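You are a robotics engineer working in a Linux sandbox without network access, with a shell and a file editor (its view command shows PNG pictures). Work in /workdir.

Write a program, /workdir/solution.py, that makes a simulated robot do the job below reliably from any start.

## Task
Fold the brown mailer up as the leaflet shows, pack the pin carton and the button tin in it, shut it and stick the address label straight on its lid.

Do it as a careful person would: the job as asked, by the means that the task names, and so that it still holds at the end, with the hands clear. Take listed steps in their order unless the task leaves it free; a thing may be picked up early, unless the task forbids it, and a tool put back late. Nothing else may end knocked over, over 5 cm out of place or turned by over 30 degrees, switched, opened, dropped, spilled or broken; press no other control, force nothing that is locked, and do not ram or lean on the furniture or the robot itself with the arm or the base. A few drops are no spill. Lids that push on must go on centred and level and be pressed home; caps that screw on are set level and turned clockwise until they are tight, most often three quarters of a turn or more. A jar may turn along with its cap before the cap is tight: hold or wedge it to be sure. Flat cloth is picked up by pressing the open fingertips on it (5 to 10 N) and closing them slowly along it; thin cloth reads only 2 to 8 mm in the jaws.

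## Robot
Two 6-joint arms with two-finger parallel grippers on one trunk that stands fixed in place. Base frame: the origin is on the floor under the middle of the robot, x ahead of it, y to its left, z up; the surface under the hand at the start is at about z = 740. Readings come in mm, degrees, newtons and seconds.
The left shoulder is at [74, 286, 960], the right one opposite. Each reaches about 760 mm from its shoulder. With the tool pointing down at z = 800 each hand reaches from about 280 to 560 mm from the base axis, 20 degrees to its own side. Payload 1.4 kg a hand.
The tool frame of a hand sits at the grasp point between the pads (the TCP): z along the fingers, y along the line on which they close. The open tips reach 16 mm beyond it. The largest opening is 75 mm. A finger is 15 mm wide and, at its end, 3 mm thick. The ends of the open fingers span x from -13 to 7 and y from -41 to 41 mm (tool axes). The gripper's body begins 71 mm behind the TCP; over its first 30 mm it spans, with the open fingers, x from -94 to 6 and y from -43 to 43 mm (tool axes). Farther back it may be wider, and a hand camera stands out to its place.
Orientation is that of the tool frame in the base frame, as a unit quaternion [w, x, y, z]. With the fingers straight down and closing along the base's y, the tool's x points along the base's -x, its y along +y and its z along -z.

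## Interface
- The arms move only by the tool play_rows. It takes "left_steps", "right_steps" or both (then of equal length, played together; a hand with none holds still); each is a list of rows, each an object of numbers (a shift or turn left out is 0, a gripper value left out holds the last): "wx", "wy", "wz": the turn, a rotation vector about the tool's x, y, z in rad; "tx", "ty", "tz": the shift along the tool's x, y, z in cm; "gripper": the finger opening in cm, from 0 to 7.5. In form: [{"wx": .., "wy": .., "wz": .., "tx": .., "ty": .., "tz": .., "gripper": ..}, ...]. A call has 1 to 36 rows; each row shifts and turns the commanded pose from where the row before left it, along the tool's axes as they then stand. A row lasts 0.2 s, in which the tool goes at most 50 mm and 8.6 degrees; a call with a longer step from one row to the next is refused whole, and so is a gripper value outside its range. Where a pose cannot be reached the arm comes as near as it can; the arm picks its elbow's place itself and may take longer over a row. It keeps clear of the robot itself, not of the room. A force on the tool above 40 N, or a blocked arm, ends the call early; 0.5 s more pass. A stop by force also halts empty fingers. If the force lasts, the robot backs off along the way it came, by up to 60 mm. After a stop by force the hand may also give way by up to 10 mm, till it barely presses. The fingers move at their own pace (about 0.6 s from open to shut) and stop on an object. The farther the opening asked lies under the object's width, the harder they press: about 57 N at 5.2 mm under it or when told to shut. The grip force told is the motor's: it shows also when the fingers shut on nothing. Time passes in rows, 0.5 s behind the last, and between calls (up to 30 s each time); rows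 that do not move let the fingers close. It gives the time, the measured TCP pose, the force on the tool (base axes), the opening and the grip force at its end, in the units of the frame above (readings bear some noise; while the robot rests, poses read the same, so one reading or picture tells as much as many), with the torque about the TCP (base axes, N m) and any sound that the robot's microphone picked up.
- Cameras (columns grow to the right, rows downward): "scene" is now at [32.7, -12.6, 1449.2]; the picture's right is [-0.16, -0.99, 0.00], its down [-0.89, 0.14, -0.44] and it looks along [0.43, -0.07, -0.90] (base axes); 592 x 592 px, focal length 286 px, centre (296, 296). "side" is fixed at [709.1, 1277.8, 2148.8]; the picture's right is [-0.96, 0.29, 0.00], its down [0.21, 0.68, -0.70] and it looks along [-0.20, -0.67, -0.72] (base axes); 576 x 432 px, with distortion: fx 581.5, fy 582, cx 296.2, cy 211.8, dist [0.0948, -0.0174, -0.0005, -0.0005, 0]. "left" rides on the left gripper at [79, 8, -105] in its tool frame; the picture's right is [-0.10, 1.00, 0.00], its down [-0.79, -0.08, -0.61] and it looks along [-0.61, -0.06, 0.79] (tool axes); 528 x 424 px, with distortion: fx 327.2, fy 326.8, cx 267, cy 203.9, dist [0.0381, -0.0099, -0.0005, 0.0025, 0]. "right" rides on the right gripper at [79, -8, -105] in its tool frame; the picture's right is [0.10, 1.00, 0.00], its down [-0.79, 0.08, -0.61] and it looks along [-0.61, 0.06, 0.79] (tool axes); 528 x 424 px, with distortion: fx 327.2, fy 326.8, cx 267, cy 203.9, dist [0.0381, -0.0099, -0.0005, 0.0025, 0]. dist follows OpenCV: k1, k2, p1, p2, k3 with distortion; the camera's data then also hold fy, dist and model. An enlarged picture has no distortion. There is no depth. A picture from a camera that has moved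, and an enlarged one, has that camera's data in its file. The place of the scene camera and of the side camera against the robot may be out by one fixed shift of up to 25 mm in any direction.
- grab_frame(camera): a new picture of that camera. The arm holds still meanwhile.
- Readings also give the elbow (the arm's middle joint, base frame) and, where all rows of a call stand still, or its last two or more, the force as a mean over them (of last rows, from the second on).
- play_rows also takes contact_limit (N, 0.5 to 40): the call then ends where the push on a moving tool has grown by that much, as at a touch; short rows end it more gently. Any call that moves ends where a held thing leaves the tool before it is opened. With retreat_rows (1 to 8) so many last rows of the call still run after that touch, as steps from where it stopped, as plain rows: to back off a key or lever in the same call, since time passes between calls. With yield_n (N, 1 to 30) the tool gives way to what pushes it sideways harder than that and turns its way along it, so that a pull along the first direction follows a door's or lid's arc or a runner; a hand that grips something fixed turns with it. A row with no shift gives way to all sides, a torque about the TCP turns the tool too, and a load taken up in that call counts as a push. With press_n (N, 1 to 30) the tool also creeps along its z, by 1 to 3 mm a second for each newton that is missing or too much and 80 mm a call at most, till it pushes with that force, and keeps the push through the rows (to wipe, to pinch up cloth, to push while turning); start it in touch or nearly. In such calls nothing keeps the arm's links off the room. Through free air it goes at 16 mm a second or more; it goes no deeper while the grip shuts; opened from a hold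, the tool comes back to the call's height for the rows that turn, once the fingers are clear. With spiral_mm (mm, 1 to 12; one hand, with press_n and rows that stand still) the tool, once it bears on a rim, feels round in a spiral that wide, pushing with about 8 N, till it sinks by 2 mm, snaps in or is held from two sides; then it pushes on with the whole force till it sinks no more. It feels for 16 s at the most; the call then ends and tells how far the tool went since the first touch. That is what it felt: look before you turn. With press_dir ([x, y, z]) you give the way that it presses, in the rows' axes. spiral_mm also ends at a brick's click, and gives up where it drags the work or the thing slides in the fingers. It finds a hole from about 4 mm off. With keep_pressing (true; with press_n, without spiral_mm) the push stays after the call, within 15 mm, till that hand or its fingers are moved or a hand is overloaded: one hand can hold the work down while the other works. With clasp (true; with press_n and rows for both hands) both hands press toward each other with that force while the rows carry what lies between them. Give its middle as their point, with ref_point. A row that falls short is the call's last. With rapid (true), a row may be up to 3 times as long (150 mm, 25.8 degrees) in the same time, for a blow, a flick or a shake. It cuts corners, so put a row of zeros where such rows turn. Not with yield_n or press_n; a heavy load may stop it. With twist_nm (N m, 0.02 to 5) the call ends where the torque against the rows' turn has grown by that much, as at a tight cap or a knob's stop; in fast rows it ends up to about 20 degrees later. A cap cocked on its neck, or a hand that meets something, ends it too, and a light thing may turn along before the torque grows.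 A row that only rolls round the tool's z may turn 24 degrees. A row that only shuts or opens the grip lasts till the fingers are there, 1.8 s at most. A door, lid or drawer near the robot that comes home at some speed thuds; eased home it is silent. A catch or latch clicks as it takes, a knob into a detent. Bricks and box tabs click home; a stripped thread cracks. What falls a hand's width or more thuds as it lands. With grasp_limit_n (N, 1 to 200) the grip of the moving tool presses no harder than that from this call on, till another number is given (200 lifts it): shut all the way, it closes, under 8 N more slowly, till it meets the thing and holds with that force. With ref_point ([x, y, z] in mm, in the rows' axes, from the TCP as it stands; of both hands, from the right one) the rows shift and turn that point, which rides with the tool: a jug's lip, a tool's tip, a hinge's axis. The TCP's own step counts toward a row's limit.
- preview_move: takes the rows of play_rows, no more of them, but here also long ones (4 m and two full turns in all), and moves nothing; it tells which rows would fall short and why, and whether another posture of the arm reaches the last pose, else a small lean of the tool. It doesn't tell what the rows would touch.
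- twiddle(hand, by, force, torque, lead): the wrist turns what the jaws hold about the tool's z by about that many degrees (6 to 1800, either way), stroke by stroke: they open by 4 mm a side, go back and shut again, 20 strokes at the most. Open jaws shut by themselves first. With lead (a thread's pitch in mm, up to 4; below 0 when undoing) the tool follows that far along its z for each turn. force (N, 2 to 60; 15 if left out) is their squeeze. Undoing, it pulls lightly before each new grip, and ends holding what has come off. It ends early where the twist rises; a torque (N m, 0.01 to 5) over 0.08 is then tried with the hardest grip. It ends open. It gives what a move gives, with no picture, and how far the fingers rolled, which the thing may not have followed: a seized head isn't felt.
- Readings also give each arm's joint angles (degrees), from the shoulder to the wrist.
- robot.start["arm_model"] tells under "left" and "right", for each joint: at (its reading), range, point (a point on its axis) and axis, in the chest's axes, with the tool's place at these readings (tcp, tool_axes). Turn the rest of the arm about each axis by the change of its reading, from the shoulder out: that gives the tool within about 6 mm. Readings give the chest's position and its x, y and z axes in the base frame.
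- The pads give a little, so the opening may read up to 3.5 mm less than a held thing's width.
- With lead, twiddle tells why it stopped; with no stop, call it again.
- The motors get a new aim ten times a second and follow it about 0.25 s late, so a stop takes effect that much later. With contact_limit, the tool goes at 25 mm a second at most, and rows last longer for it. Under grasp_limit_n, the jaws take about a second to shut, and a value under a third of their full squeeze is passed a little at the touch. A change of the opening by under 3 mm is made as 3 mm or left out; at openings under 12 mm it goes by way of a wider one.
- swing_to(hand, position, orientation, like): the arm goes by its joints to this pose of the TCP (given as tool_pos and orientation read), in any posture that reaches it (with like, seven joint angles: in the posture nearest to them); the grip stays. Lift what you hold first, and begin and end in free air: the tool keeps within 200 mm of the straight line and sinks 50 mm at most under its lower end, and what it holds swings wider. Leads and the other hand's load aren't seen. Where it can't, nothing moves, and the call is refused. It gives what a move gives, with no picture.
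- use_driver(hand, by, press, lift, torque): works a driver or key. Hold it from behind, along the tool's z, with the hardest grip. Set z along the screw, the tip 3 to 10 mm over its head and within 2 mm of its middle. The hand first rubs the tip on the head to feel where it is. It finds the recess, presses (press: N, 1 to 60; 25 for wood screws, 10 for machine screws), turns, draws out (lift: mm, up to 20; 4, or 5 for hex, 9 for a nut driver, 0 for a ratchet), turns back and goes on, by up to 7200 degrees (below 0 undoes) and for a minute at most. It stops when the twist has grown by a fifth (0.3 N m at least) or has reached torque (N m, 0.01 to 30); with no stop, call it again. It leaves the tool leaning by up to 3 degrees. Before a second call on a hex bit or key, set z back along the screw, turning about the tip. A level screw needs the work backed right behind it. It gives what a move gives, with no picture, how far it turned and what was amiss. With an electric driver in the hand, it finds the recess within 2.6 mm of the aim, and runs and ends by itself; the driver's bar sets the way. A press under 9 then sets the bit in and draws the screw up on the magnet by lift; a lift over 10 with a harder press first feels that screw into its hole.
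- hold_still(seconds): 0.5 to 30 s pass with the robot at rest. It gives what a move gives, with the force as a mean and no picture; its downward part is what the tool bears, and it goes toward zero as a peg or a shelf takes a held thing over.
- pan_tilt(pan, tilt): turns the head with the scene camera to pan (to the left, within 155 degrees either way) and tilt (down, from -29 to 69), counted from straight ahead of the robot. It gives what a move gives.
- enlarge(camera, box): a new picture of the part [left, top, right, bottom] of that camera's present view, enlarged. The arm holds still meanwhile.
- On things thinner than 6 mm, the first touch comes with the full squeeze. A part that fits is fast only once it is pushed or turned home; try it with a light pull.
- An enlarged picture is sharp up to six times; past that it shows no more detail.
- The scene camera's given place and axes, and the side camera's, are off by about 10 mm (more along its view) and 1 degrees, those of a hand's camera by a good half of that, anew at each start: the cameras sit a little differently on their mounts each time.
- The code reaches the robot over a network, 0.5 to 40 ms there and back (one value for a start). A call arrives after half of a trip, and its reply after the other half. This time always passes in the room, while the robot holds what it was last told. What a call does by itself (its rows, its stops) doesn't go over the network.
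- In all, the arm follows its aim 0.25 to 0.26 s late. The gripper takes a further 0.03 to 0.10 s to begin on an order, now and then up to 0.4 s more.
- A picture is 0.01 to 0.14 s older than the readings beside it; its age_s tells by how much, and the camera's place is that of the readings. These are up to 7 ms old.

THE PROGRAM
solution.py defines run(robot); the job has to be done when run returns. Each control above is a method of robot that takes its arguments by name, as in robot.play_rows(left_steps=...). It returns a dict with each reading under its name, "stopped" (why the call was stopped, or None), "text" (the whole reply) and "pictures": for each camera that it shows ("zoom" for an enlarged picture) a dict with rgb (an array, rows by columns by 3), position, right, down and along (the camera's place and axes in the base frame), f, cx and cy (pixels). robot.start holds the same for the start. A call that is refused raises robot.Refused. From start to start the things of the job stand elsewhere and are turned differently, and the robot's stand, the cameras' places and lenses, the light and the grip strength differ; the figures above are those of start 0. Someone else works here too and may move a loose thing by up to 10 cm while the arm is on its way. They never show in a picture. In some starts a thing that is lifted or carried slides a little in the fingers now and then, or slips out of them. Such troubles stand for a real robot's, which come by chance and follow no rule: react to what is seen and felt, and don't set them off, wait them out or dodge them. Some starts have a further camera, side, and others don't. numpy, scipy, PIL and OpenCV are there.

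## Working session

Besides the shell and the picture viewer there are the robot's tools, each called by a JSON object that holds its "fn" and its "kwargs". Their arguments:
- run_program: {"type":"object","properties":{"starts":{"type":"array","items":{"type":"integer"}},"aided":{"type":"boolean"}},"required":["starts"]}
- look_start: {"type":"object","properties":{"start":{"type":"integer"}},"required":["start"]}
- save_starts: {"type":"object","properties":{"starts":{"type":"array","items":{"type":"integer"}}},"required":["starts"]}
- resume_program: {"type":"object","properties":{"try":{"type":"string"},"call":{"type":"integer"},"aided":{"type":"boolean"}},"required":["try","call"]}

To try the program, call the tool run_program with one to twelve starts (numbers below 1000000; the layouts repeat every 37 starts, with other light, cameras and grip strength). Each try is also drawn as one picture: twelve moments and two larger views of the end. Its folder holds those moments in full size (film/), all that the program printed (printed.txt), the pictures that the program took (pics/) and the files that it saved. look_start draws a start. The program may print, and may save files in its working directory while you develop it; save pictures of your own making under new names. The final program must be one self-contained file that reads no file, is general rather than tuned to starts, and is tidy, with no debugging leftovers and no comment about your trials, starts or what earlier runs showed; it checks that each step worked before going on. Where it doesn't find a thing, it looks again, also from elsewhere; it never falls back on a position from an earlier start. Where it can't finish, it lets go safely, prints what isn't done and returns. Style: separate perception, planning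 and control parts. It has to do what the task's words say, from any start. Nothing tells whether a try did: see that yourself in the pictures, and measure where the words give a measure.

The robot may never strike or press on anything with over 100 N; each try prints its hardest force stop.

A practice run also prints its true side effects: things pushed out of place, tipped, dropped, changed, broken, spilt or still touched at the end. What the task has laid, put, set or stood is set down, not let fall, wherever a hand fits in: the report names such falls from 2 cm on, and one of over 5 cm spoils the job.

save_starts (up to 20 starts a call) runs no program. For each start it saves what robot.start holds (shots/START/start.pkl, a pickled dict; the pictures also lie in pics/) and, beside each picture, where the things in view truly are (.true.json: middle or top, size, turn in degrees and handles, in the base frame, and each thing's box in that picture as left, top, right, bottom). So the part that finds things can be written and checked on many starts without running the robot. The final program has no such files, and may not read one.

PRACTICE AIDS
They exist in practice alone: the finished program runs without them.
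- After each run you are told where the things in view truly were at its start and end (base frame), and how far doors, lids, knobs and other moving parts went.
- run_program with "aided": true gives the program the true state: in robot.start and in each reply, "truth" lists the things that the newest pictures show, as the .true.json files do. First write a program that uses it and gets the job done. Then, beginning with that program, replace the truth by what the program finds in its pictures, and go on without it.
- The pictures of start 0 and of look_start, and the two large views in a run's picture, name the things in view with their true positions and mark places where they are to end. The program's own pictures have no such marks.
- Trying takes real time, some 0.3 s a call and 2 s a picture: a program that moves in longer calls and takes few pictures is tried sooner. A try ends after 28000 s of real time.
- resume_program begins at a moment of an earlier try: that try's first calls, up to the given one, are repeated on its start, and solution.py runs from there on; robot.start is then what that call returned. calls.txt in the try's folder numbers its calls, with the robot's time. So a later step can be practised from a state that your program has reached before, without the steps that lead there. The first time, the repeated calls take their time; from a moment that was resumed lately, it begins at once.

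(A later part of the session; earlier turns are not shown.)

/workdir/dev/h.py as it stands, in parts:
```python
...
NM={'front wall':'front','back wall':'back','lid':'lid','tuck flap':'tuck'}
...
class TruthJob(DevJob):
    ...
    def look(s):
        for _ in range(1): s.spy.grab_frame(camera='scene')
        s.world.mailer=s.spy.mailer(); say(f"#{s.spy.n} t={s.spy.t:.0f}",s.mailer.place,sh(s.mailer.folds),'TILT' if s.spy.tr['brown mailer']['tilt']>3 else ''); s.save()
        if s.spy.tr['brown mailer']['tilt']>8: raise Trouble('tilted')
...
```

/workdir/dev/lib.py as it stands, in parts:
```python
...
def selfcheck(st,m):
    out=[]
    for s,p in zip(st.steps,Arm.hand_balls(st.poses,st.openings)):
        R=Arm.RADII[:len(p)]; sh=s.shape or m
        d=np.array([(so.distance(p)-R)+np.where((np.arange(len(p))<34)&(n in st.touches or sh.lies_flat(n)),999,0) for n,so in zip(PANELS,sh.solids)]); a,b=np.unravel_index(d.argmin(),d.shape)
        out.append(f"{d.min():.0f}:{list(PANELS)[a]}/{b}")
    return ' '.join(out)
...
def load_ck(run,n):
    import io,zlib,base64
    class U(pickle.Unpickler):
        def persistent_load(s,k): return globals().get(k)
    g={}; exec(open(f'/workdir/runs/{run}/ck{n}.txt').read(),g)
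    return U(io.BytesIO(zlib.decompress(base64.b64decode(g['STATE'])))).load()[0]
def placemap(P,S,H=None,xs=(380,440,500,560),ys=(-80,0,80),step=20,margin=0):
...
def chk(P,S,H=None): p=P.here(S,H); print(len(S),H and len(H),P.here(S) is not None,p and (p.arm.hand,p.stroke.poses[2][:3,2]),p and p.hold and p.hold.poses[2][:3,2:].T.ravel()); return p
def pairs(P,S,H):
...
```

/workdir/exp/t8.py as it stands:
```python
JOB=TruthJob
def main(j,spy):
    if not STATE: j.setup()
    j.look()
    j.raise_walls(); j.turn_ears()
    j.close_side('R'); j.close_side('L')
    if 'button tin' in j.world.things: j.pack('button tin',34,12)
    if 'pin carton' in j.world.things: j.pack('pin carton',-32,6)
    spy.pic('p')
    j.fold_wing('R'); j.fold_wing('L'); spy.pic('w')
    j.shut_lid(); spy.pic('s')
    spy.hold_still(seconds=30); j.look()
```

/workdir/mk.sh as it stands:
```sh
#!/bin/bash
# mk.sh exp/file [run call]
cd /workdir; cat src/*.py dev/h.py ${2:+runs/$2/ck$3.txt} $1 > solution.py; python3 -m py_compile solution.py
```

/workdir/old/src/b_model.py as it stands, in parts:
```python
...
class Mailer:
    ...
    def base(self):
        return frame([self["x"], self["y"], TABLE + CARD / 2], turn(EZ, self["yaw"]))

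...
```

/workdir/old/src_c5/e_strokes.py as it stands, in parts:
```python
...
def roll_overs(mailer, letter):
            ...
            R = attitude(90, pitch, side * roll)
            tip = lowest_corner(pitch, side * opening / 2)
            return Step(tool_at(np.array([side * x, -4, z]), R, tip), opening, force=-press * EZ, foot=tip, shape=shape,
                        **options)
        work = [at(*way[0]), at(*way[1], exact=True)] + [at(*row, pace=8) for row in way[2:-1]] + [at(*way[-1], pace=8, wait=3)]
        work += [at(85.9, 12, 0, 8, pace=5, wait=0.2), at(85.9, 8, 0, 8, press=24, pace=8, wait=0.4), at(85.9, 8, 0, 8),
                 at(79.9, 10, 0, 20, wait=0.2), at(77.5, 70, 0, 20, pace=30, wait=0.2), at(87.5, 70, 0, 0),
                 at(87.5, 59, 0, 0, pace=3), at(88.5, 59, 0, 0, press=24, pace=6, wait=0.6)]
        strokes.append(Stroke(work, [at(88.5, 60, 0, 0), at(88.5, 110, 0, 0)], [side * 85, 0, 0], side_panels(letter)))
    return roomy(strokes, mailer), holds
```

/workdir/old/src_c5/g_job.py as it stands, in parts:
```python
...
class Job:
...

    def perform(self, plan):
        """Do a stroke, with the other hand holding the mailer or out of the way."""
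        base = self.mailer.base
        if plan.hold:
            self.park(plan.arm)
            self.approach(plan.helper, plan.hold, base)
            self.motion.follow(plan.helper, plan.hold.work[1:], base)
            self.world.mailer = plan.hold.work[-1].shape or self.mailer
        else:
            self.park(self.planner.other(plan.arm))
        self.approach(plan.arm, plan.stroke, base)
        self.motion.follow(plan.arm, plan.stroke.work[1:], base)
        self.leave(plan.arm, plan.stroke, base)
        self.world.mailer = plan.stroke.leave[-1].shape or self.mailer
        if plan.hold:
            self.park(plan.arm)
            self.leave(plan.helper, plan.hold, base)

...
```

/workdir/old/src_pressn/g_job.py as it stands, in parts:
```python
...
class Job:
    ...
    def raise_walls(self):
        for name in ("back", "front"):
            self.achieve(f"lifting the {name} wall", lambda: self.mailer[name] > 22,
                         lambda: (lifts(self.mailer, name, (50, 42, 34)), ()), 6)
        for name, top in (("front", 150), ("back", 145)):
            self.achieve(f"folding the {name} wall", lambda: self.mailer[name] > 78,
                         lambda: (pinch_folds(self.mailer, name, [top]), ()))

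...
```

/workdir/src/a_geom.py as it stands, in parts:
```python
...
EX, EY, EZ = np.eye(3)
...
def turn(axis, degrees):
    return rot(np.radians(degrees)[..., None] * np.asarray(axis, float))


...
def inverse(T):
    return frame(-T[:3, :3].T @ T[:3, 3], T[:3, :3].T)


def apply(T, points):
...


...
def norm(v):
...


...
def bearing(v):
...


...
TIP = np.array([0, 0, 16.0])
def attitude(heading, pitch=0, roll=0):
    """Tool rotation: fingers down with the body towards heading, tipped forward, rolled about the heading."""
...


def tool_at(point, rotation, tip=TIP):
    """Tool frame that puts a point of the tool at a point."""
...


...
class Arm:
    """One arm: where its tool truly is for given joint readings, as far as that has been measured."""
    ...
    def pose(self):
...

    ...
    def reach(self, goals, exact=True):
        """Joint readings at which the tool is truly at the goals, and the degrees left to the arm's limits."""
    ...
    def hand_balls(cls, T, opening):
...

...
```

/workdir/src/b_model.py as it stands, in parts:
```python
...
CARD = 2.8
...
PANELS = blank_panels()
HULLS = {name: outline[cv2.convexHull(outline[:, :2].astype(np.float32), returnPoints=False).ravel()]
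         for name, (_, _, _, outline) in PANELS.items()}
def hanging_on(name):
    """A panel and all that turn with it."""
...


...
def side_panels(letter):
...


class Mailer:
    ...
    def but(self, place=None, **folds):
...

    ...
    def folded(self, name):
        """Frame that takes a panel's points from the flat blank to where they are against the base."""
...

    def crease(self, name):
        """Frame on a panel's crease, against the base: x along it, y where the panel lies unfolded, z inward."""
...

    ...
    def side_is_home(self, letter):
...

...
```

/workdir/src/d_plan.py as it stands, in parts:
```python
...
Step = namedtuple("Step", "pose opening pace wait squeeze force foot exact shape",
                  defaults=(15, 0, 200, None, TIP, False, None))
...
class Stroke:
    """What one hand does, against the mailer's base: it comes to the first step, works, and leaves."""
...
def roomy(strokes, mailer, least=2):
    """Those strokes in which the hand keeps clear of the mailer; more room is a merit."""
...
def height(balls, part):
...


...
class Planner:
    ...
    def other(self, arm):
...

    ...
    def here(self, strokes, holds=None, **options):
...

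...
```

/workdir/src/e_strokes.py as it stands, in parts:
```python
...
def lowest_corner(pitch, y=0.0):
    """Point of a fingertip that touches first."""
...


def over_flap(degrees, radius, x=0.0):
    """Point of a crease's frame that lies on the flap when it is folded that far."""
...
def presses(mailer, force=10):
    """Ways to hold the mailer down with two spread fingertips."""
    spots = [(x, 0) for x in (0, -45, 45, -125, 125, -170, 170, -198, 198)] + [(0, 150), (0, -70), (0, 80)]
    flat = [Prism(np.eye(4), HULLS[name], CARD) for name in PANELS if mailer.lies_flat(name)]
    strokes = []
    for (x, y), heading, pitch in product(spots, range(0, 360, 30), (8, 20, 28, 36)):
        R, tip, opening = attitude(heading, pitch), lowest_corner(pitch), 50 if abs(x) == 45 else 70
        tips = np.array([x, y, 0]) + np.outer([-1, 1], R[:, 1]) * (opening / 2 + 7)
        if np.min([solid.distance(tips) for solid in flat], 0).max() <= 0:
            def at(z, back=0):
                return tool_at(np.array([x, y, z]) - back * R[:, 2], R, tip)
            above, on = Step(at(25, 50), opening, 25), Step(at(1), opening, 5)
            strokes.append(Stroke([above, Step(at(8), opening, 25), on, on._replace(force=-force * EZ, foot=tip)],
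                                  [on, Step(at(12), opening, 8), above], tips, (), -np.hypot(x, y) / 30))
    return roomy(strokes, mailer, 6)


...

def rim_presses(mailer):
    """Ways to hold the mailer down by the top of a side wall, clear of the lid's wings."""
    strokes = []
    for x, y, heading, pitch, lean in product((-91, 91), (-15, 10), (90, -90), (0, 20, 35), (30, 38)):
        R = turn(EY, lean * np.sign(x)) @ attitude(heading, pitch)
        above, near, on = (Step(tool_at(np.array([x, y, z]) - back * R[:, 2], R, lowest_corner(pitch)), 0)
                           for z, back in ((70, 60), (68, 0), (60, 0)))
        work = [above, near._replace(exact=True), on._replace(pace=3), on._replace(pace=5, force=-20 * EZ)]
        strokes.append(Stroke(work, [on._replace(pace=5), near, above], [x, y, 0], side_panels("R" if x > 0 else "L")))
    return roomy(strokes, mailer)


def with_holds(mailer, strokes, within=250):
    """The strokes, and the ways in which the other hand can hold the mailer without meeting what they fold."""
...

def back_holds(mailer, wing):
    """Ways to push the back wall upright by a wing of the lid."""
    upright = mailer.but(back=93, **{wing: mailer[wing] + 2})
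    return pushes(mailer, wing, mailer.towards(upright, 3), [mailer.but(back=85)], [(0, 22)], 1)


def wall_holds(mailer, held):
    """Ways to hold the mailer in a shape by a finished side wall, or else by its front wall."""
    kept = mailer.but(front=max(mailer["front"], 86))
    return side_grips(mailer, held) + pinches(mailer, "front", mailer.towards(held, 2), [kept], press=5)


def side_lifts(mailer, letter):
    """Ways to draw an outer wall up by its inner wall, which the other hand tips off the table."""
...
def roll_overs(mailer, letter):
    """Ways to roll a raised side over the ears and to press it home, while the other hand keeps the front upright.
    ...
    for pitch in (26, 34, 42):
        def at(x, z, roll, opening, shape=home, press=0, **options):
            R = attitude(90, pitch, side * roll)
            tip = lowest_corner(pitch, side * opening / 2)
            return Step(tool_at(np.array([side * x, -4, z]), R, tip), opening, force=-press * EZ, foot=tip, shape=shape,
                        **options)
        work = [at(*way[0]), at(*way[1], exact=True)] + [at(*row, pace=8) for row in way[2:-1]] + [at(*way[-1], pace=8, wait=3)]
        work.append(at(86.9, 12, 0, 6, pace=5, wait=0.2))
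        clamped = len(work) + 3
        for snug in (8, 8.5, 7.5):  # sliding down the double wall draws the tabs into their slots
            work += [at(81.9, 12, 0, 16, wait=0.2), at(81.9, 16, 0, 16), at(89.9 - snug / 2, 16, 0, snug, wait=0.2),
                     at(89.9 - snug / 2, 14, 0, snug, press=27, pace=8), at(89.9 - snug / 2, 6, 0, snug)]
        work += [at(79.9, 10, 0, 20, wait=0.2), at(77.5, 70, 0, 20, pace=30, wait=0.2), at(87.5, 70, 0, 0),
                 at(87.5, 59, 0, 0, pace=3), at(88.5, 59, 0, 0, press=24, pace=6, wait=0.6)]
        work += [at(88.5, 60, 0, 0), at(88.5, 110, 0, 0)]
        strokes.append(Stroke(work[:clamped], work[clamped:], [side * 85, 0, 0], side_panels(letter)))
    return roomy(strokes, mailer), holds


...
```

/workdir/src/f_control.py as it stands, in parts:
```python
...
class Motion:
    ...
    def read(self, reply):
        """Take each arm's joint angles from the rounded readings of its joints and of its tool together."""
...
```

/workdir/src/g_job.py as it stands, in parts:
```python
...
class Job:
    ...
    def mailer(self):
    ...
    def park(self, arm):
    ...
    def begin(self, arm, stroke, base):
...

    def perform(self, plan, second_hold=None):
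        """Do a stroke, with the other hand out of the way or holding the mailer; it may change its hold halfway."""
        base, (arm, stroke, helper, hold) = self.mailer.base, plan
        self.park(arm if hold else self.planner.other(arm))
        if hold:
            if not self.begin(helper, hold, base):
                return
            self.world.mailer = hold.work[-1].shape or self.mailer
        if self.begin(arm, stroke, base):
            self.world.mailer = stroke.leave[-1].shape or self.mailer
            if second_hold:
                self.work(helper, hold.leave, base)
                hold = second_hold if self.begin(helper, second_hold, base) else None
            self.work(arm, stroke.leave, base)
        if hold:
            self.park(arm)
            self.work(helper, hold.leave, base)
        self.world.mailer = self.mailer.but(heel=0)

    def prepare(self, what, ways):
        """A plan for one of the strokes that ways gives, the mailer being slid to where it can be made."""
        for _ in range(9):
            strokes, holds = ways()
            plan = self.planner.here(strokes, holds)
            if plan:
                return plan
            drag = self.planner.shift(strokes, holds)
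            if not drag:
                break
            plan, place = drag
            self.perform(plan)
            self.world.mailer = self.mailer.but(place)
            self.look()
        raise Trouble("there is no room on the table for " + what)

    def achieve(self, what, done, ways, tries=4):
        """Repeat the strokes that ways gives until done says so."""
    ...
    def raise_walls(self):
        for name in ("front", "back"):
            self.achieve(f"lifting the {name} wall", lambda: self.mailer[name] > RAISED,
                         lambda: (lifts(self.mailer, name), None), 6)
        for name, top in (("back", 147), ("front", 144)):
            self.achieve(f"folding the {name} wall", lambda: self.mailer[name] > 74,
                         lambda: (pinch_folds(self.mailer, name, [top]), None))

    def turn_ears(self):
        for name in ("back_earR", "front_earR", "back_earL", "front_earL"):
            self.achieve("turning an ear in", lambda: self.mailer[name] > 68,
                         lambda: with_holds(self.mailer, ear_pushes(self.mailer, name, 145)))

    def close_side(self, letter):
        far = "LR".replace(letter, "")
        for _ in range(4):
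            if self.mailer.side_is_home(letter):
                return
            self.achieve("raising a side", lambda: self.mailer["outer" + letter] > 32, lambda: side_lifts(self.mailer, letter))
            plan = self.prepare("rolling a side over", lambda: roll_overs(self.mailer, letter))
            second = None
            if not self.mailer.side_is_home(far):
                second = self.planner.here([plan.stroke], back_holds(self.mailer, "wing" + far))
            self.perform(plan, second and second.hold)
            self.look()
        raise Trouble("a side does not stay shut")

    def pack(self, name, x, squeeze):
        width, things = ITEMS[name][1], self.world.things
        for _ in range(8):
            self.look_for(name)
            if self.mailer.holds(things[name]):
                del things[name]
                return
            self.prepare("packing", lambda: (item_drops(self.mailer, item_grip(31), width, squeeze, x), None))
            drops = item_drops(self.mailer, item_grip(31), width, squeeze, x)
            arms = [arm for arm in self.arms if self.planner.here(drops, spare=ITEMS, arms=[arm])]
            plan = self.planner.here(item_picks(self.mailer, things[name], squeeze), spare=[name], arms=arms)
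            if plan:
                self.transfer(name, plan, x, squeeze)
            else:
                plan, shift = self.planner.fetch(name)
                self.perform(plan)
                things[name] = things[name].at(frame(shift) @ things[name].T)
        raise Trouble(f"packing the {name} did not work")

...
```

```bash
cd /workdir && cat > exp/t9.py <<'E'
JOB=TruthJob
def main(j,spy):
    global VERBOSE
    VERBOSE=True
    m=j.mailer; C=m.crease('front')
    def at(a,off=0,F=0,wait=0,up=0):
        n=C[:3,:3]@over_flap(a+90,1); p=np.interp(a,[80,150],[42,15])
        return Step(tool_at(apply(C,over_flap(a,47,-20))-(off+3)*n+up*EZ,attitude(100,p)),0,8,wait,force=F*n,shape=m.but(front=a))
    work=[at(82,25,up=40),at(82,15),at(100,F=1),at(120,F=2),at(135,F=3),at(140,F=6),at(145,F=10),at(150,F=15),at(155,F=20),at(165,F=22,wait=8)]
    S=[Stroke(work,[at(145,F=3),at(120,F=1),at(100),at(85,10),at(85,20,up=50)],(),['front'])]
    plan=j.planner.here(*with_holds(m,S))
    j.perform(plan); j.look(); spy.hold_still(seconds=20); j.look()
E
./mk.sh exp/t9.py 074_start28 100
```

```text
(no output)
```

{"fn": "resume_program", "kwargs": {"try": "074_start28", "call": 100, "aided": true}}

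```text
start 28: the program ran to its end; ended at 400 s after 28 calls; force stops 0; side effects: none; picture: runs/077_start28/film.png
truly, at the start (base frame, mm): brown mailer middle [403.0, -1.0, 741.0], turned -98.0 degrees; pin carton middle [676.0, 223.0, 748.0], turned -140.0 degrees; brown mailer inside top [406.0, -2.0, 743.0], turned -98.0 degrees; button tin middle [388.0, 336.0, 748.0], turned 18.0 degrees; address label middle [608.0, -337.0, 815.0], turned -78.0 degrees; brown mailer right front ear middle [307.0, -103.0, 741.0], turned to -0.0 degrees (shut 90.0, open 0.0); brown mailer left front ear middle [337.0, 122.0, 741.0], turned to -0.0 degrees (shut 90.0, open 0.0); brown mailer right outer wall middle [386.0, -123.0, 741.0], turned to -0.0 degrees (shut 90.0, open 0.0); brown mailer left wall top middle [423.0, 152.0, 741.0], turned to 0.0 degrees (shut 90.0, open 0.0); brown mailer left inner wall middle [427.0, 184.0, 741.0], turned to 0.0 degrees (shut 90.0, open 0.0); brown mailer left outer wall middle [419.0, 120.0, 741.0], turned to -0.0 degrees (shut 90.0, open 0.0); brown mailer right wall top middle [382.0, -155.0, 741.0], turned to 0.0 degrees (shut 90.0, open 0.0); brown mailer front wall middle [321.0, 10.0, 741.0], turned to -0.0 degrees (shut 90.0, open 0.0); brown mailer right inner wall middle [378.0, -186.0, 741.0], turned to 0.0 degrees (shut 90.0, open 0.0); brown mailer right back ear middle [468.0, -125.0, 741.0], turned to 0.0 degrees (shut 90.0, open 0.0); brown mailer left back ear middle [498.0, 101.0, 741.0], turned to 0.0 degrees (shut 90.0, open 0.0)
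truly, at the end (base frame, mm): brown mailer middle [432.0, -2.0, 741.0], turned -90.0 degrees; pin carton middle [676.0, 223.0, 748.0], turned -140.0 degrees; brown mailer inside top [436.0, -2.0, 743.0], turned -90.0 degrees; button tin middle [388.0, 336.0, 748.0], turned 18.0 degrees; address label middle [608.0, -337.0, 815.0], turned -78.0 degrees; brown mailer right inner wall middle [431.0, -188.0, 741.0], turned to 0.1 degrees (shut 90.0, open 0.0); brown mailer right wall top middle [431.0, -157.0, 742.0], turned to -0.1 degrees (shut 90.0, open 0.0); brown mailer right outer wall middle [431.0, -124.0, 742.0], turned to 0.0 degrees (shut 90.0, open 0.0); brown mailer right back ear middle [494.0, -116.0, 768.0], turned to -1.3 degrees (shut 90.0, open 0.0); brown mailer right front ear middle [365.0, -108.0, 771.0], turned to -44.5 degrees (shut 90.0, open 0.0); brown mailer right lid wing middle [517.0, -105.0, 848.0], turned to 0.0 degrees (shut 90.0, open 0.0); brown mailer front wall middle [381.0, -2.0, 770.0], turned to 97.3 degrees (shut 90.0, open 0.0); brown mailer back wall middle [494.0, -2.0, 769.0], turned to 73.1 degrees (shut 90.0, open 0.0); brown mailer lid middle [518.0, -2.0, 847.0], turned to 0.5 degrees (shut 90.0, open 0.0); label feeder middle [648.0, -329.0, 777.0], turned -78.0 degrees; brown mailer tuck flap middle [539.0, -2.0, 922.0], turned to 0.0 degrees (shut 90.0, open 0.0)
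truly, parts that move: brown mailer right front ear turns from 90 (shut) to 0 (open) degrees: -0 at the start, -78.6 to 0.8 on the way, -44.5 at the end; brown mailer left front ear turns from 90 (shut) to 0 (open) degrees: -0 at the start, -78.6 to 1.3 on the way, -44.5 at the end; brown mailer right outer wall turns from 90 (shut) to 0 (open) degrees: -0 at the start, -0 to 3.4 on the way, 0 at the end; brown mailer left wall top turns from 90 (shut) to 0 (open) degrees: 0 at the start, 0 to 2.3 on the way, 1.2 at the end; brown mailer left inner wall turns from 90 (shut) to 0 (open) degrees: 0 at the start, 0 to 0.5 on the way, 0.5 at the end; brown mailer left outer wall turns from 90 (shut) to 0 (open) degrees: -0 at the start, -0 to 2.5 on the way, 0 at the end; brown mailer right wall top turns from 90 (shut) to 0 (open) degrees: 0 at the start, -0.2 to 0.1 on the way, -0.1 at the end; brown mailer front wall turns from 90 (shut) to 0 (open) degrees: -0 at the start, -0 to 162.8 on the way, 97.3 at the end
  do left z=[-0.1  0.6 -0.8] at=[ 22. -99.  95.] n=15 hold [200.  -0.  18.] cpu=1
    103 r tip=[192.  -0.  11.] e=[-1. -0. -0.] F=[-0. -0.  2.] w=70/0 B=[-0.  0.],0,0 
    104 r tip=[192.  -1.   5.] e=[ 0. -1.  1.] F=[ 1. -0.  5.] w=70/0 B=[-0.  0.],0,0 
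    105 r tip=[193.  -3.   2.] e=[-11.   8.   9.] F=[-0.  2. 17.] w=70/0 B=[-0.  0.],0,0 
    107 l tip=[ 20. -79.  45.] e=[-0.  1.  1.] F=[-2. -2.  2.] w=0/39 B=[0. 1.],0,0 
    108 l tip=[ 22. -49.  47.] e=[ 1. -3. -1.] F=[-5. -4.  1.] w=0/39 B=[0. 1.],0,0 front=102
    109 l tip=[ 23. -33.  42.] e=[ 1. -6. -1.] F=[-4. -5.  1.] w=0/39 B=[0. 1.],0,0 front=121
    110 l tip=[ 22. -23.  35.] e=[ 0. -8. -0.] F=[-5. -7.  2.] w=0/39 B=[0. 1.],0,0 front=134
    111 l tip=[ 23. -20.  32.] e=[ -0. -14.   0.] F=[-5. -9.  3.] w=0/39 B=[0. 1.],0,0 front=138 feR=-4 feL=-4
    112 l tip=[ 24. -17.  29.] e=[ -0. -20.   2.] F=[ 3. -3. 10.] w=0/39 B=[0. 3.],-1,0 front=143 feR=-11 feL=-11
    113 l tip=[ 25. -15.  25.] e=[  1. -26.   4.] F=[ -2. -11.  15.] w=0/39 B=[0. 5.],-1,0 front=147 feR=-21 feL=-21
    114 l tip=[ 25. -12.  21.] e=[  1. -28.   8.] F=[ -3. -13.  20.] w=0/39 B=[0. 5.],-1,0 front=151 feR=-33 feL=-33
    116 l tip=[ 24. -10.  11.] e=[  6. -13.  11.] F=[-2. -7. 21.] w=0/39 B=[0. 5.],-1,0 front=163 feR=-79 feL=-79
    117 l tip=[ 26. -18.  27.] e=[ 5. -3. -2.] F=[ 6.  4. -2.] w=0/39 B=[0. 5.],-1,0 front=146 feR=-44 feL=-44
    118 l tip=[ 22. -40.  40.] e=[ 1. -5. -3.] F=[ 2.  2. -2.] w=0/38 B=[0. 5.],-1,0 front=117
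    119 l tip=[ 21. -55.  44.] e=[-0. -2. -3.] F=[ 4.  4. -1.] w=0/39 B=[0. 5.],-1,0 front=98
    120 l tip=[ 22. -77.  43.] e=[ 1. -2. -2.] F=[ 1.  1. -2.] w=0/39 B=[0. 5.],-1,0 
    121 l tip=[ 22. -86.  93.] e=[ 0. -0. -2.] F=[-0.  0. -3.] w=0/39 B=[0. 5.],-1,0 
    123 r tip=[192.   0.   6.] e=[-1.  2.  2.] F=[ 1. -2.  2.] w=70/0 B=[0. 5.],-1,0 
    124 r tip=[192.  -3.  14.] e=[-0. -1. -1.] F=[ 0.  4. -3.] w=70/0 B=[0. 5.],-1,0 
    125 r tip=[214.  -3.  70.] e=[-1. -1. -3.] F=[-0. -0. -3.] w=70/0 B=[0. 5.],-1,0 
#126 t=379 [432.  -2. -90.] front=97 back=73 feR=-44 feL=-44 
#128 t=400 [432.  -2. -90.] front=97 back=73 feR=-44 feL=-44 
real 78 cpu 2
```

```bash
cd /workdir && cp -r src old/src_c6 && python3 - <<'E'
s=open('src/e_strokes.py').read()
a=s.index('def back_holds'); b=s.index('def wall_holds')
s=s[:a]+'''def wall_pushes(mailer, name, top):
    """Ways to push a lifted wall over with the shut fingertips; the back wall is at first pushed by a wing.

    To stay upright a wall has to be pressed well past the angle at which its ears meet the side walls.
    """
    now, kept = mailer[name], min(top - 6, 88)
    rising = np.r_[np.arange(now, min(top, 136), 14), [angle for angle in (137, 144) if angle < top], top]
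    angles = np.r_[rising, np.arange(min(top - 12, 137), kept, -14), kept]
    shapes, C, last = [mailer.but(**{name: angle}) for angle in angles], mailer.crease(name), len(rising) - 1
    normals = np.array([C[:3, :3] @ over_flap(angle + 90, 1) for angle in angles])
    forces = np.outer(np.interp(angles, [134, 144, 152], [0, 11, 21]), -EZ)
    over, strokes = np.interp(angles, [92, 134], [0, 1]), []
    for side, heading, lean, twist in product((-1, 1), range(0, 360, 24), (45, 57, 69), range(0, 360, 30)):
        start = np.array([119 * side, 120] if name == "back" else [40 * side, 47])
        spots = [apply(C, over_flap(angle, out, x)) for angle, (x, out) in
                 zip(angles, start + np.outer(over, [40 * side, 47] - start))]
        R = attitude(heading, lean + over * (14 - lean)) @ turn(EZ, twist)
        if normals[0] @ R[0, :, 2] < -0.5:
            continue
        depths = [sunk(tool_at(spot, each), shape, hanging_on(name), normal)
                  for spot, each, shape, normal in zip(spots, R, shapes, normals)]

        def at(i, off=0, back=0, **options):
            spot = spots[i] - (depths[i] + off) * normals[i] - back * R[i, :, 2]
            force = forces[i] + (angles[i] > now and not off) * normals[i] * 90 / norm(spots[i][1:] - C[1:3, 3])
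            return Step(tool_at(spot, R[i]), 0, 10, force=force, shape=shapes[i], **options)
        if max(depths) < 14:
            work = [at(0, 8, 55), at(0, 8, exact=True)] + [at(i) for i in range(last)] + [at(last, wait=7)]
            leave = [at(i) for i in range(last + 1, len(angles) - 1)] + [at(-1, 8), at(-1, 14, 55)]
            strokes.append(Stroke(work, leave, apply(C, [40 * side, 0, 0]), hanging_on(name), -max(depths)))
    return with_holds(mailer, roomy(strokes, mailer, 6))


def sunk(pose, mailer, names, normal):
    """How far the shut fingers at a pose have to be drawn back against the normal to lie outside some panels."""
    fingers = slice(2 * len(Arm.FINGER))
    balls, radii, depth = Arm.hand_balls(pose[None], 0)[0, fingers], Arm.RADII[fingers], 0
    for name, solid in zip(PANELS, mailer.solids):
        if name in names:
            under = (balls @ solid.normals.T - solid.limits).max(-1) < radii
            depth = np.max((balls - solid.T[:3, 3]) @ normal + radii + CARD / 2, where=under, initial=depth)
    return depth


'''+s[b:]
s=s.replace('''        clamped = len(work) + 3
''','').replace('''        work += [at(88.5, 60, 0, 0), at(88.5, 110, 0, 0)]
        strokes.append(Stroke(work[:clamped], work[clamped:], [side * 85, 0, 0], side_panels(letter)))''','''        strokes.append(Stroke(work, [at(88.5, 60, 0, 0), at(88.5, 110, 0, 0)], [side * 85, 0, 0], side_panels(letter)))''')
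open('src/e_strokes.py','w').write(s)
E
cat > /tmp/a.py <<'E'
exec(open('/workdir/dev/lib.py').read())
d=load_ck('074_start28',41); P=d['planner']; W=P.world; m=W.mailer; print(m.place)
for n,mm in (('back',m),('front',m.but(back=88)),('front',m.but(back=88,front=22))):
    W.mailer=mm; t=time.time(); S,H=wall_pushes(mm,n,152); print(time.time()-t)
    chk(P,S,H)
    placemap(P,S,H,xs=(380,440,500),ys=(0,),step=20)
E
python3 /tmp/a.py | cut -c1-130
```

```text
[ 407.    3. -101.]
2.7715249061584473
99 6 False None None
     yaw  -180 -160 -140 -120 -100  -80  -60  -40  -20    0   20   40   60   80  100  120  140  160
 380    0    .    .    .    r    r    l    l    .    .    .    .    .    .    .    .    .    .    .
 440    0    .    .    .    .    .    l    .    .    .    .    .    .    .    l    .    .    .    .
 500    0    .    .    .    .    .    .    .    .    .    .    .    l    l    l    r    r    r    .
3.0428946018218994
130 26 True ('left', array([ 0.5,  0.5, -0.7])) [ -0.6   0.   -0.8 174.1  -0.   17.8]
     yaw  -180 -160 -140 -120 -100  -80  -60  -40  -20    0   20   40   60   80  100  120  140  160
 380    0    .    .    .    .    .    .    .    .    .    .    r    r    r    .    .    .    l    l
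 440    0    .    .    .    .    r    r    l    .    .    .    .    .    r    .    .    .    l    .
 500    0    .    .    l    l    r    r    r    r    .    .    .    .    .    .    .    .    .    .
2.7692160606384277
101 26 False None None
     yaw  -180 -160 -140 -120 -100  -80  -60  -40  -20    0   20   40   60   80  100  120  140  160
 380    0    .    .    .    .    .    .    .    .    .    .    r    r    r    .    .    .    l    l
 440    0    .    .    .    .    r    l    l    .    .    .    .    .    .    .    .    .    l    .
 500    0    .    .    l    l    r    l    r    r    .    .    .    .    .    .    .    .    .    .
```

```bash
cd /workdir && cat > /tmp/a.py <<'E'
exec(open('/workdir/dev/lib.py').read())
d=load_ck('074_start28',41); P=d['planner']; W=P.world; m=W.mailer; print(m.place)
for n,mm in (('back',m),('front',m.but(back=88))):
    W.mailer=mm; t=time.time(); S,H=wall_pushes(mm,n,152)
    placemap(P,S,None,xs=(380,440,500),ys=(0,),step=20)
    placemap(P,H,None,xs=(380,440,500),ys=(0,),step=20)
    print([ (h.poses[2][:3,3].round(),h.poses[2][:3,2]) for h in H[:6]])
    print(sorted({(round(bearing(s.poses[2][:3,2])),round(np.degrees(np.arccos(-s.poses[2][2,2])))) for s in S}))
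E
python3 /tmp/a.py | cut -c1-330
```

```text
[ 407.    3. -101.]
     yaw  -180 -160 -140 -120 -100  -80  -60  -40  -20    0   20   40   60   80  100  120  140  160
 380    0    r    r    r    r    r    l    l    l    l    l    l    l    l    .    .    r    r    r
 440    0    r    r    r    r    .    l    l    l    l    l    l    l    l    l    .    r    r    r
 500    0    r    r    r    r    .    .    l    l    l    l    l    l    l    l    r    r    r    r
     yaw  -180 -160 -140 -120 -100  -80  -60  -40  -20    0   20   40   60   80  100  120  140  160
 380    0    .    .    .    l    l    r    r    .    .    .    .    .    l    l    r    r    .    .
 440    0    .    .    .    .    l    l    .    .    .    .    .    .    .    l    l    .    .    .
 500    0    .    .    r    r    r    l    l    l    .    .    .    r    r    r    l    l    l    .
[(array([-174.,    0.,   18.]), array([ 0.6,  0. , -0.8])), (array([174.,  -0.,  18.]), array([-0.6,  0. , -0.8])), (array([-200.,    0.,   18.]), array([ 0.5,  0. , -0.9])), (array([-202.,    0.,   18.]), array([ 0.6,  0. , -0.8])), (array([200.,  -0.,  18.]), array([-0.5,  0. , -0.9])), (array([202.,  -0.,  18.]), array([-0.6,
[(-168, 57), (-168, 69), (-144, 57), (-144, 69), (-120, 57), (-120, 69), (-96, 45), (-96, 57), (-96, 69), (-72, 57), (-72, 69), (-48, 57), (-48, 69), (-24, 57), (-24, 69), (0, 57), (0, 69)]
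     yaw  -180 -160 -140 -120 -100  -80  -60  -40  -20    0   20   40   60   80  100  120  140  160
 380    0    l    l    l    l    .    .    r    r    r    r    r    r    r    .    .    .    l    l
 440    0    l    l    l    l    r    r    r    r    r    r    r    r    r    .    .    .    l    l
 500    0    l    l    r    r    r    r    l    r    r    r    r    r    .    .    .    .    .    l
     yaw  -180 -160 -140 -120 -100  -80  -60  -40  -20    0   20   40   60   80  100  120  140  160
 380    0    .    l    l    l    l    r    r    r    r    .    l    l    l    l    r    r    r    r
 440    0    .    .    l    l    l    r    r    r    .    .    .    .    l    l    r    r    r    .
 500    0    .    .    r    r    r    r    l    l    .    .    l    r    r    r    r    l    l    r
[(array([-174.,    0.,   18.]), array([ 0.6,  0. , -0.8])), (array([-174.,    2.,   18.]), array([-0.1,  0.1, -1. ])), (array([-171.,    0.,   18.]), array([-0.3,  0.2, -0.9])), (array([-174.,    0.,   18.]), array([-0.1,  0. , -1. ])), (array([-166.,   -2.,   18.]), array([ 0.1, -0.1, -1. ])), (array([-169.,   -0.,   18.]), arr
[(24, 69), (48, 45), (48, 57), (48, 69), (72, 45), (72, 57), (72, 69), (96, 45), (96, 57), (96, 69), (120, 45), (120, 57), (120, 69), (144, 69)]
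```

```bash
cd /workdir && python3 - <<'E'
s=open('src/e_strokes.py').read()
s=s.replace("product((-1, 1), range(0, 360, 24), (45, 57, 69), range(0, 360, 30))","product((-1, 1), range(0, 360, 15), (45, 58, 72), range(0, 360, 30))")
s=s.replace("[119 * side, 120]","[115 * side, 108]").replace("< -0.5:\n            continue","< -0.52:\n            continue").replace("max(depths) < 14","max(depths) < 17")
s=s.replace('''    spots = [(x, 0) for x in (0, -45, 45, -125, 125, -170, 170, -198, 198)] + [(0, 150), (0, -70), (0, 80)]
''','''    spots = [(x * side, 0, opening) for x, opening in ((45, 50), (122, 70), (180, 70), (192, 50)) for side in (-1, 1)]
    spots += [(0, y, 70) for y in (-70, 0, 80, 150)]
''').replace('''    for (x, y), heading, pitch in product(spots, range(0, 360, 30), (8, 20, 28, 36)):
        R, tip, opening = attitude(heading, pitch), lowest_corner(pitch), 50 if abs(x) == 45 else 70
''','''    for (x, y, opening), heading, pitch in product(spots, range(0, 360, 20), (8, 22, 36)):
        R, tip = attitude(heading, pitch), lowest_corner(pitch)
''')
open('src/e_strokes.py','w').write(s)
E
cat > /tmp/a.py <<'E'
exec(open('/workdir/dev/lib.py').read())
d=load_ck('074_start28',41); P=d['planner']; W=P.world; m=W.mailer; print(m.place)
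for n,mm in (('back',m),('front',m.but(back=88))):
    W.mailer=mm; t=time.time(); S,H=wall_pushes(mm,n,152); print(time.time()-t)
    chk(P,S,H)
    placemap(P,S,H,xs=(380,440,500),ys=(0,),step=20)
E
python3 /tmp/a.py | cut -c1-130
```

```text
[ 407.    3. -101.]
4.1212921142578125
146 16 False None None
     yaw  -180 -160 -140 -120 -100  -80  -60  -40  -20    0   20   40   60   80  100  120  140  160
 380    0    .    .    r    r    r    l    l    l    .    .    .    .    .    .    .    .    .    .
 440    0    .    .    .    r    r    l    l    .    .    .    .    .    .    l    r    .    .    .
 500    0    .    .    .    r    .    .    l    .    .    .    .    l    l    l    r    r    r    .
5.09744119644165
252 64 True ('left', array([ 0.5,  0.5, -0.7])) [ -0.6   0.   -0.8 184.1  -0.   17.8]
     yaw  -180 -160 -140 -120 -100  -80  -60  -40  -20    0   20   40   60   80  100  120  140  160
 380    0    .    .    .    .    .    .    .    .    .    .    r    r    r    .    .    l    l    l
 440    0    .    .    .    l    r    l    r    l    .    .    .    .    r    .    .    l    .    .
 500    0    .    .    l    r    r    l    l    r    .    .    .    .    .    .    .    .    .    .
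```

```bash
cd /workdir && python3 - <<'E'
s=open('src/g_job.py').read()
a=s.index('    def perform'); b=s.index('    def prepare')
s=s[:a]+'''    def perform(self, plan):
        """Do a stroke, with the other hand holding the mailer or out of the way."""
        base, (arm, stroke, helper, hold) = self.mailer.base, plan
        self.park(arm if hold else self.planner.other(arm))
        if hold:
            if not self.begin(helper, hold, base):
                return
            self.world.mailer = hold.work[-1].shape or self.mailer
        if self.begin(arm, stroke, base) and self.work(arm, stroke.leave, base):
            self.world.mailer = stroke.leave[-1].shape or self.mailer
        if hold:
            self.park(arm)
            self.work(helper, hold.leave, base)
        self.world.mailer = self.mailer.but(heel=0)

'''+s[b:]
a=s.index('        for name, top in (("back", 147)'); b=s.index('    def turn_ears')
s=s[:a]+'''        for name in ("back", "front"):
            tops = iter(range(153, 200, 2))
            self.achieve(f"folding the {name} wall", lambda: self.mailer[name] > 83,
                         lambda: wall_pushes(self.mailer, name, next(tops)))

'''+s[b:]
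a=s.index('    def close_side'); b=s.index('    def pack')
s=s[:a]+'''    def close_side(self, letter):
        def ways():
            if self.mailer["outer" + letter] < 32:
                return side_lifts(self.mailer, letter)
            if self.mailer.side_is_home(letter):
                return rim_presses(self.mailer, letter, (0, 12)), None
            if self.mailer["back"] < 84:
                return wall_pushes(self.mailer, "back", 94)
            return roll_overs(self.mailer, letter)
        self.achieve("closing a side", lambda: self.mailer.side_is_home(letter) and self.mailer["top" + letter] > 85, ways, 8)

'''+s[b:]
open('src/g_job.py','w').write(s)
s=open('src/e_strokes.py').read()
s=s.replace('''        work += [at(79.9, 10, 0, 20, wait=0.2), at(77.5, 70, 0, 20, pace=30, wait=0.2), at(87.5, 70, 0, 0),
                 at(87.5, 59, 0, 0, pace=3), at(88.5, 59, 0, 0, press=24, pace=6, wait=0.6)]
        strokes.append(Stroke(work, [at(88.5, 60, 0, 0), at(88.5, 110, 0, 0)], [side * 85, 0, 0], side_panels(letter)))''','''        leave = [at(79.9, 10, 0, 20, wait=0.2), at(55, 16, 0, 50), at(40, 85, 0, 70)]
        strokes.append(Stroke(work, leave, [side * 85, 0, 0], side_panels(letter)))''')
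s=s.replace('def rim_presses(mailer):','def rim_presses(mailer, letters="LR", leans=(30, 38)):').replace('''    for x, y, heading, pitch, lean in product((-91, 91), (-15, 10), (90, -90), (0, 20, 35), (30, 38)):
''','''    for letter, y, heading, pitch, lean in product(letters, (-15, 10), (90, -90), (0, 20, 35), leans):
        x = (88.5 + lean / 12) * (1 if letter == "R" else -1)
''').replace('side_panels("R" if x > 0 else "L")))\n    return roomy(strokes, mailer)\n\n\ndef with_holds','side_panels(letter)))\n    return roomy(strokes, mailer)\n\n\ndef with_holds')
open('src/e_strokes.py','w').write(s)
E
./mk.sh exp/t8.py 074_start28 41
```

```text
(no output)
```

{"fn": "resume_program", "kwargs": {"try": "074_start28", "call": 41, "aided": true}}

```text
start 28: the program ran to its end; ended at 789 s after 186 calls; force stops 0; side effects: none; picture: runs/078_start28/film.png
truly, at the start (base frame, mm): brown mailer middle [403.0, -1.0, 741.0], turned -98.0 degrees; pin carton middle [676.0, 223.0, 748.0], turned -140.0 degrees; brown mailer inside top [406.0, -2.0, 743.0], turned -98.0 degrees; button tin middle [388.0, 336.0, 748.0], turned 18.0 degrees; address label middle [608.0, -337.0, 815.0], turned -78.0 degrees; brown mailer right front ear middle [307.0, -103.0, 741.0], turned to -0.0 degrees (shut 90.0, open 0.0); brown mailer left front ear middle [337.0, 122.0, 741.0], turned to -0.0 degrees (shut 90.0, open 0.0); brown mailer right outer wall middle [386.0, -123.0, 741.0], turned to -0.0 degrees (shut 90.0, open 0.0); brown mailer left wall top middle [423.0, 152.0, 741.0], turned to 0.0 degrees (shut 90.0, open 0.0); brown mailer left inner wall middle [427.0, 184.0, 741.0], turned to 0.0 degrees (shut 90.0, open 0.0); brown mailer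 left outer wall middle [419.0, 120.0, 741.0], turned to -0.0 degrees (shut 90.0, open 0.0); brown mailer right wall top middle [382.0, -155.0, 741.0], turned to 0.0 degrees (shut 90.0, open 0.0); brown mailer front wall middle [321.0, 10.0, 741.0], turned to -0.0 degrees (shut 90.0, open 0.0); brown mailer right inner wall middle [378.0, -186.0, 741.0], turned to 0.0 degrees (shut 90.0, open 0.0); brown mailer right back ear middle [468.0, -125.0, 741.0], turned to 0.0 degrees (shut 90.0, open 0.0); brown mailer left back ear middle [498.0, 101.0, 741.0], turned to 0.0 degrees (shut 90.0, open 0.0)
truly, at the end (base frame, mm): brown mailer middle [440.0, 2.0, 741.0], turned -87.0 degrees; pin carton middle [676.0, 223.0, 748.0], turned -140.0 degrees; brown mailer inside top [444.0, 2.0, 743.0], turned -87.0 degrees; button tin middle [388.0, 336.0, 748.0], turned 18.0 degrees; address label middle [608.0, -337.0, 815.0], turned -78.0 degrees; brown mailer front wall middle [383.0, -1.0, 770.0], turned to 83.2 degrees (shut 90.0, open 0.0); brown mailer lid middle [493.0, 4.0, 852.0], turned to 0.2 degrees (shut 90.0, open 0.0); brown mailer back wall middle [494.0, 4.0, 771.0], turned to 90.6 degrees (shut 90.0, open 0.0); brown mailer right front ear middle [411.0, -93.0, 772.0], turned to 82.3 degrees (shut 90.0, open 0.0); brown mailer left front ear middle [401.0, 97.0, 772.0], turned to 71.1 degrees (shut 90.0, open 0.0); brown mailer right back ear middle [475.0, -88.0, 769.0], turned to 86.1 degrees (shut 90.0, open 0.0); brown mailer left back ear middle [466.0, 92.0, 769.0], turned to 91.6 degrees (shut 90.0, open 0.0); brown mailer right outer wall middle [446.0, -113.0, 761.0], turned to 42.0 degrees (shut 90.0, open 0.0); brown mailer right lid wing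 middle [498.0, -99.0, 853.0], turned to 1.3 degrees (shut 90.0, open 0.0); brown mailer tuck flap middle [492.0, 4.0, 930.0], turned to -0.0 degrees (shut 90.0, open 0.0); brown mailer left lid wing middle [488.0, 107.0, 853.0], turned to 1.4 degrees (shut 90.0, open 0.0)
truly, parts that move: brown mailer right front ear turns from 90 (shut) to 0 (open) degrees: -0 at the start, -11.1 to 140.3 on the way, 82.3 at the end; brown mailer left front ear turns from 90 (shut) to 0 (open) degrees: -0 at the start, -11.1 to 151.5 on the way, 71.1 at the end; brown mailer right outer wall turns from 90 (shut) to 0 (open) degrees: -0 at the start, -7 to 86.1 on the way, 42 at the end; brown mailer left wall top turns from 90 (shut) to 0 (open) degrees: 0 at the start, -0.1 to 0.1 on the way, -0.1 at the end; brown mailer left inner wall turns from 90 (shut) to 0 (open) degrees: 0 at the start, 0 to 0.1 on the way, 0.1 at the end; brown mailer left outer wall turns from 90 (shut) to 0 (open) degrees: -0 at the start, -0 to 7.8 on the way, 0.4 at the end; brown mailer right wall top turns from 90 (shut) to 0 (open) degrees: 0 at the start, -2.1 to 12.2 on the way, 0.9 at the end; brown mailer front wall turns from 90 (shut) to 0 (open) degrees: -0 at the start, -0 to 141.7 on the way, 83.2 at the end
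eft z=[ 0.2  0.3 -0.9] at=[ -9. -16.  89.] n=12  cpu=10
#47 t=163 [ 458.  -19. -100.] front=30 back=31 
  do left z=[ 0.2  0.3 -0.9] at=[ -9. -16.  89.] n=10  cpu=18
#51 t=180 [ 464.  -22. -100.] front=30 back=31 
  do right z=[ 0.   0.8 -0.5] at=[   0. -151.   67.] n=21  cpu=24
#62 t=215 [425.  -1. -80.] front=45 back=31 
  do left z=[ 1.   0.  -0.3] at=[-183.  158.   59.] n=19 hold [184.  -1.  18.] cpu=28
#75 t=266 [425.  -1. -79.] front=45 back=31 
  do left z=[ 1.   0.  -0.3] at=[-183.  158.   58.] n=19 hold [184.  -1.  18.] cpu=33
#88 t=314 [424.   1. -79.] front=44 back=97 beR=-42 beL=-42 
  do left z=[ 0.   0.7 -0.7] at=[ -40. -149.   72.] n=18 hold [184.  -0.  18.] cpu=39
#98 t=359 [436.   4. -82.] front=83 back=97 beR=-42 beL=-42 
  do left z=[ 0.4  0.1 -0.9] at=[ 19. -65. 109.] n=21  cpu=44
#109 t=391 [428.  38. -99.] front=83 back=94 beR=-42 beL=-42 
  do right z=[-0.8 -0.2 -0.6] at=[140. 105. 100.] n=13 hold [-184.   -1.   18.] cpu=48
#118 t=429 [ 428.   38. -100.] front=83 back=83 beR=77 beL=-42 
  do right z=[-0.4 -0.1 -0.9] at=[148. -77.  95.] n=13 hold [-121.   -4.   18.] cpu=51
#127 t=470 [442.  40. -95.] front=83 back=83 beR=77 feR=2 beL=-42 
  do right z=[-0.6 -0.1 -0.8] at=[160. -73.  88.] n=13 hold [-121.   -4.   18.] cpu=55
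#136 t=509 [442.  40. -95.] front=77 back=83 beR=77 feR=82 beL=-42 
  do left z=[ 0.4  0.2 -0.9] at=[ 19. -77. 107.] n=26  cpu=59
#144 t=534 [450.  21. -29.] front=75 back=84 beR=77 feR=82 beL=-42 
  do left z=[ 0.7 -0.3 -0.6] at=[-136.  118.   77.] n=13 hold [121.  -4.  18.] cpu=62
#154 t=584 [449.  12. -25.] front=75 back=81 beR=77 feR=82 beL=92 
  do left z=[ 0.4  0.  -0.9] at=[-148.  -89.  106.] n=13 hold [121.  -4.  18.] cpu=65
#163 t=623 [449.  13. -25.] front=73 back=81 beR=77 feR=82 beL=92 feL=88 
  do left z=[ 0.4  0.3 -0.9] at=[-36. -85. 106.] n=25  cpu=67
#174 t=653 [435.   2. -88.] front=72 back=79 beR=77 feR=82 beL=92 feL=88 
  do right z=[-0.8  0.4 -0.5] at=[248. -36.  95.] n=16 hold [-66. -68.  41.] cpu=68
#194 t=698 [439.  -1. -89.] front=82 back=80 oR=-2 beR=76 feR=82 beL=92 feL=70 
  do right z=[-0.8  0.4 -0.5] at=[248. -36.  93.] n=16 hold [-66. -60.  43.] cpu=68
#214 t=743 [440.   2. -87.] front=83 back=80 oR=46 beR=77 feR=82 beL=92 feL=71 
  do left z=[ 0.8  0.  -0.5] at=[-175.   92.  141.] n=7 hold [ 1. -4. 18.] cpu=71
#227 t=789 [440.   2. -87.] front=83 back=91 oR=42 beR=86 feR=82 beL=92 feL=71 
 " + what)
<run_path>.Trouble: there is no room on the table for closing a side

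real 792 cpu 78
```

```bash
cd /workdir && grep "!" runs/078_start28/printed.txt | cut -c1-220; cat > /tmp/a.py <<'E'
exec(open('/workdir/dev/lib.py').read())
d=load_ck('078_start28',227); P=d['planner']; W=P.world; m=W.mailer
r=roomy
def roomy(s,m,l=0): return s
S,H=roll_overs(m,'R')
for s in S: print(selfcheck(s,m))
roomy=r
d=load_ck('078_start28',62); P=d['planner']; W=P.world; m=W.mailer
p=P.here(*wall_pushes(m,'back',153))
for s in p.stroke.steps[:8]: print(apply(inverse(s.shape.folded('wingL'))@s.pose,TIP),s.shape['back'],(inverse(s.shape.folded('wingL'))@s.pose)[2,:3])
E
python3 /tmp/a.py | cut -c1-420
```

```text
67:innerR/45 56:innerR/45 44:wingR/4 25:wingR/22 21:wingR/22 14:wingR/28 7:lid/36 6:lid/35 5:wingR/34 5:wingR/34 5:wingR/34 5:wingR/34 5:wingR/34 5:wingR/34 5:wingR/34 5:wingR/34 5:wingR/34 5:wingR/34 5:wingR/34 5:wingR/34 5:wingR/34 5:wingR/34 5:wingR/34 5:wingR/34 5:wingR/34 5:wingR/34 5:wingR/34 5:tuck/36
63:innerR/45 50:innerR/45 47:wingR/4 35:wingR/22 32:wingR/22 27:wingR/28 25:lid/36 21:front/26 12:front/32 15:front/32 15:front/32 17:front/26 17:front/26 16:front/32 10:front/32 15:front/32 17:front/26 17:front/26 16:front/32 10:front/32 15:front/32 17:front/26 17:front/26 16:front/32 10:front/32 13:front/32 17:front/26 23:tuck/36
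57:innerR/45 43:innerR/45 47:innerR/45 42:wingR/16 42:wingR/22 34:front/21 27:front/20 14:front/26 2:front/32 5:front/32 5:front/32 9:front/32 9:front/32 7:front/32 0:front/32 5:front/32 9:front/32 9:front/32 7:front/32 0:front/32 5:front/32 9:front/32 9:front/32 7:front/32 0:front/32 4:front/32 9:front/32 41:tuck/28
[-167.3  170.9   -7.2] 31.4 [ 0.  -1.  -0.3]
[-115.   162.2  -21.7] 31.4 [ 0.  -1.  -0.3]
[-115.   162.1  -13.7] 31.4 [ 0.  -1.  -0.3]
[-115.   162.1  -10.2] 45.4 [ 0.3 -0.9 -0.2]
[-115.   162.1   -9.7] 59.4 [ 0.5 -0.9 -0.2]
[-115.   162.1   -9.2] 73.4 [ 0.7 -0.7 -0.1]
[-115.   162.1   -8.4] 87.4 [ 0.8 -0.5 -0. ]
[-98.2 148.4  -7.5] 101.4 [ 0.9 -0.3  0.1]
```

```bash
cd /workdir && python3 - <<'E'
s=open('src/e_strokes.py').read()
s=s.replace("at(55, 16, 0, 50), at(40, 85, 0, 70)]","at(58, 16, 0, 60), at(52, 85, 0, 75)]")
open('src/e_strokes.py','w').write(s)
s=open('dev/h.py').read()
s=s.replace('''        for _ in range(1): s.spy.grab_frame(camera='scene')
''','''        p=s.spy.grab_frame(camera='scene')['pictures']['scene']; miss=[n for n in NM.values() if n not in s.spy.seen]; lost=[]
        while miss:
            n=miss.pop(); m=s.spy.mailer(); d=apply(m.base@m.folded(n),HULLS[n].mean(0))-p['position'];z=d@p['along'];u=d@p['right']/z*p['f']+p['cx'];v=d@p['down']/z*p['f']+p['cy'];w=90/z*p['f']
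            s.spy.enlarge(camera='scene',box=[int(u-w),int(v-w),int(u+w),int(v+w)]); miss=[k for k in miss if k not in s.spy.seen]
            if n not in s.spy.seen: lost.append(n)
        if lost: print('   unseen',lost)
''')
open('dev/h.py','w').write(s)
E
cat > /tmp/a.py <<'E'
exec(open('/workdir/dev/lib.py').read())
d=load_ck('078_start28',227); P=d['planner']; W=P.world; m=W.mailer
S,H=roll_overs(m,'R'); chk(P,S,H); pairs(P,S,H)
E
python3 /tmp/a.py | cut -c1-200; ./mk.sh exp/t8.py 078_start28 227
```

```text
2 14 False None None
```

```bash
cd /workdir && cat >> /tmp/a.py <<'E'
for s in S: print(P.arms[1].reach(m.base@s.poses)[1].round()); print(height(P.arms[1].balls(P.arms[1].reach(m.base@s.poses)[0],s.openings),Arm.WHOLE).round())
E
python3 /tmp/a.py | cut -c1-200
```

```text
2 14 False None None
[47. 49. 51. 52. 53. 54. 59. 70. 69. 67. 67. 68. 68. 67. 67. 67. 68. 68. 67. 67. 67. 68. 68. 67. 67. 67. 68. 63.]
[-2. 29. 57. 71. 71. 48. 34. 33. 15. 19. 19. 23. 23. 21. 13. 19. 23. 23. 21. 13. 19. 23. 23. 21. 13. 17. 23. 92.]
[44. 42. 42. 42. 44. 45. 50. 60. 60. 58. 58. 58. 58. 58. 58. 58. 58. 58. 58. 58. 58. 58. 58. 58. 58. 58. 59. 63.]
[-2. 29. 57. 71. 71. 48. 34. 33. 16. 20. 19. 23. 24. 22. 14. 19. 23. 24. 22. 14. 19. 23. 24. 22. 14. 17. 23. 92.]
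```

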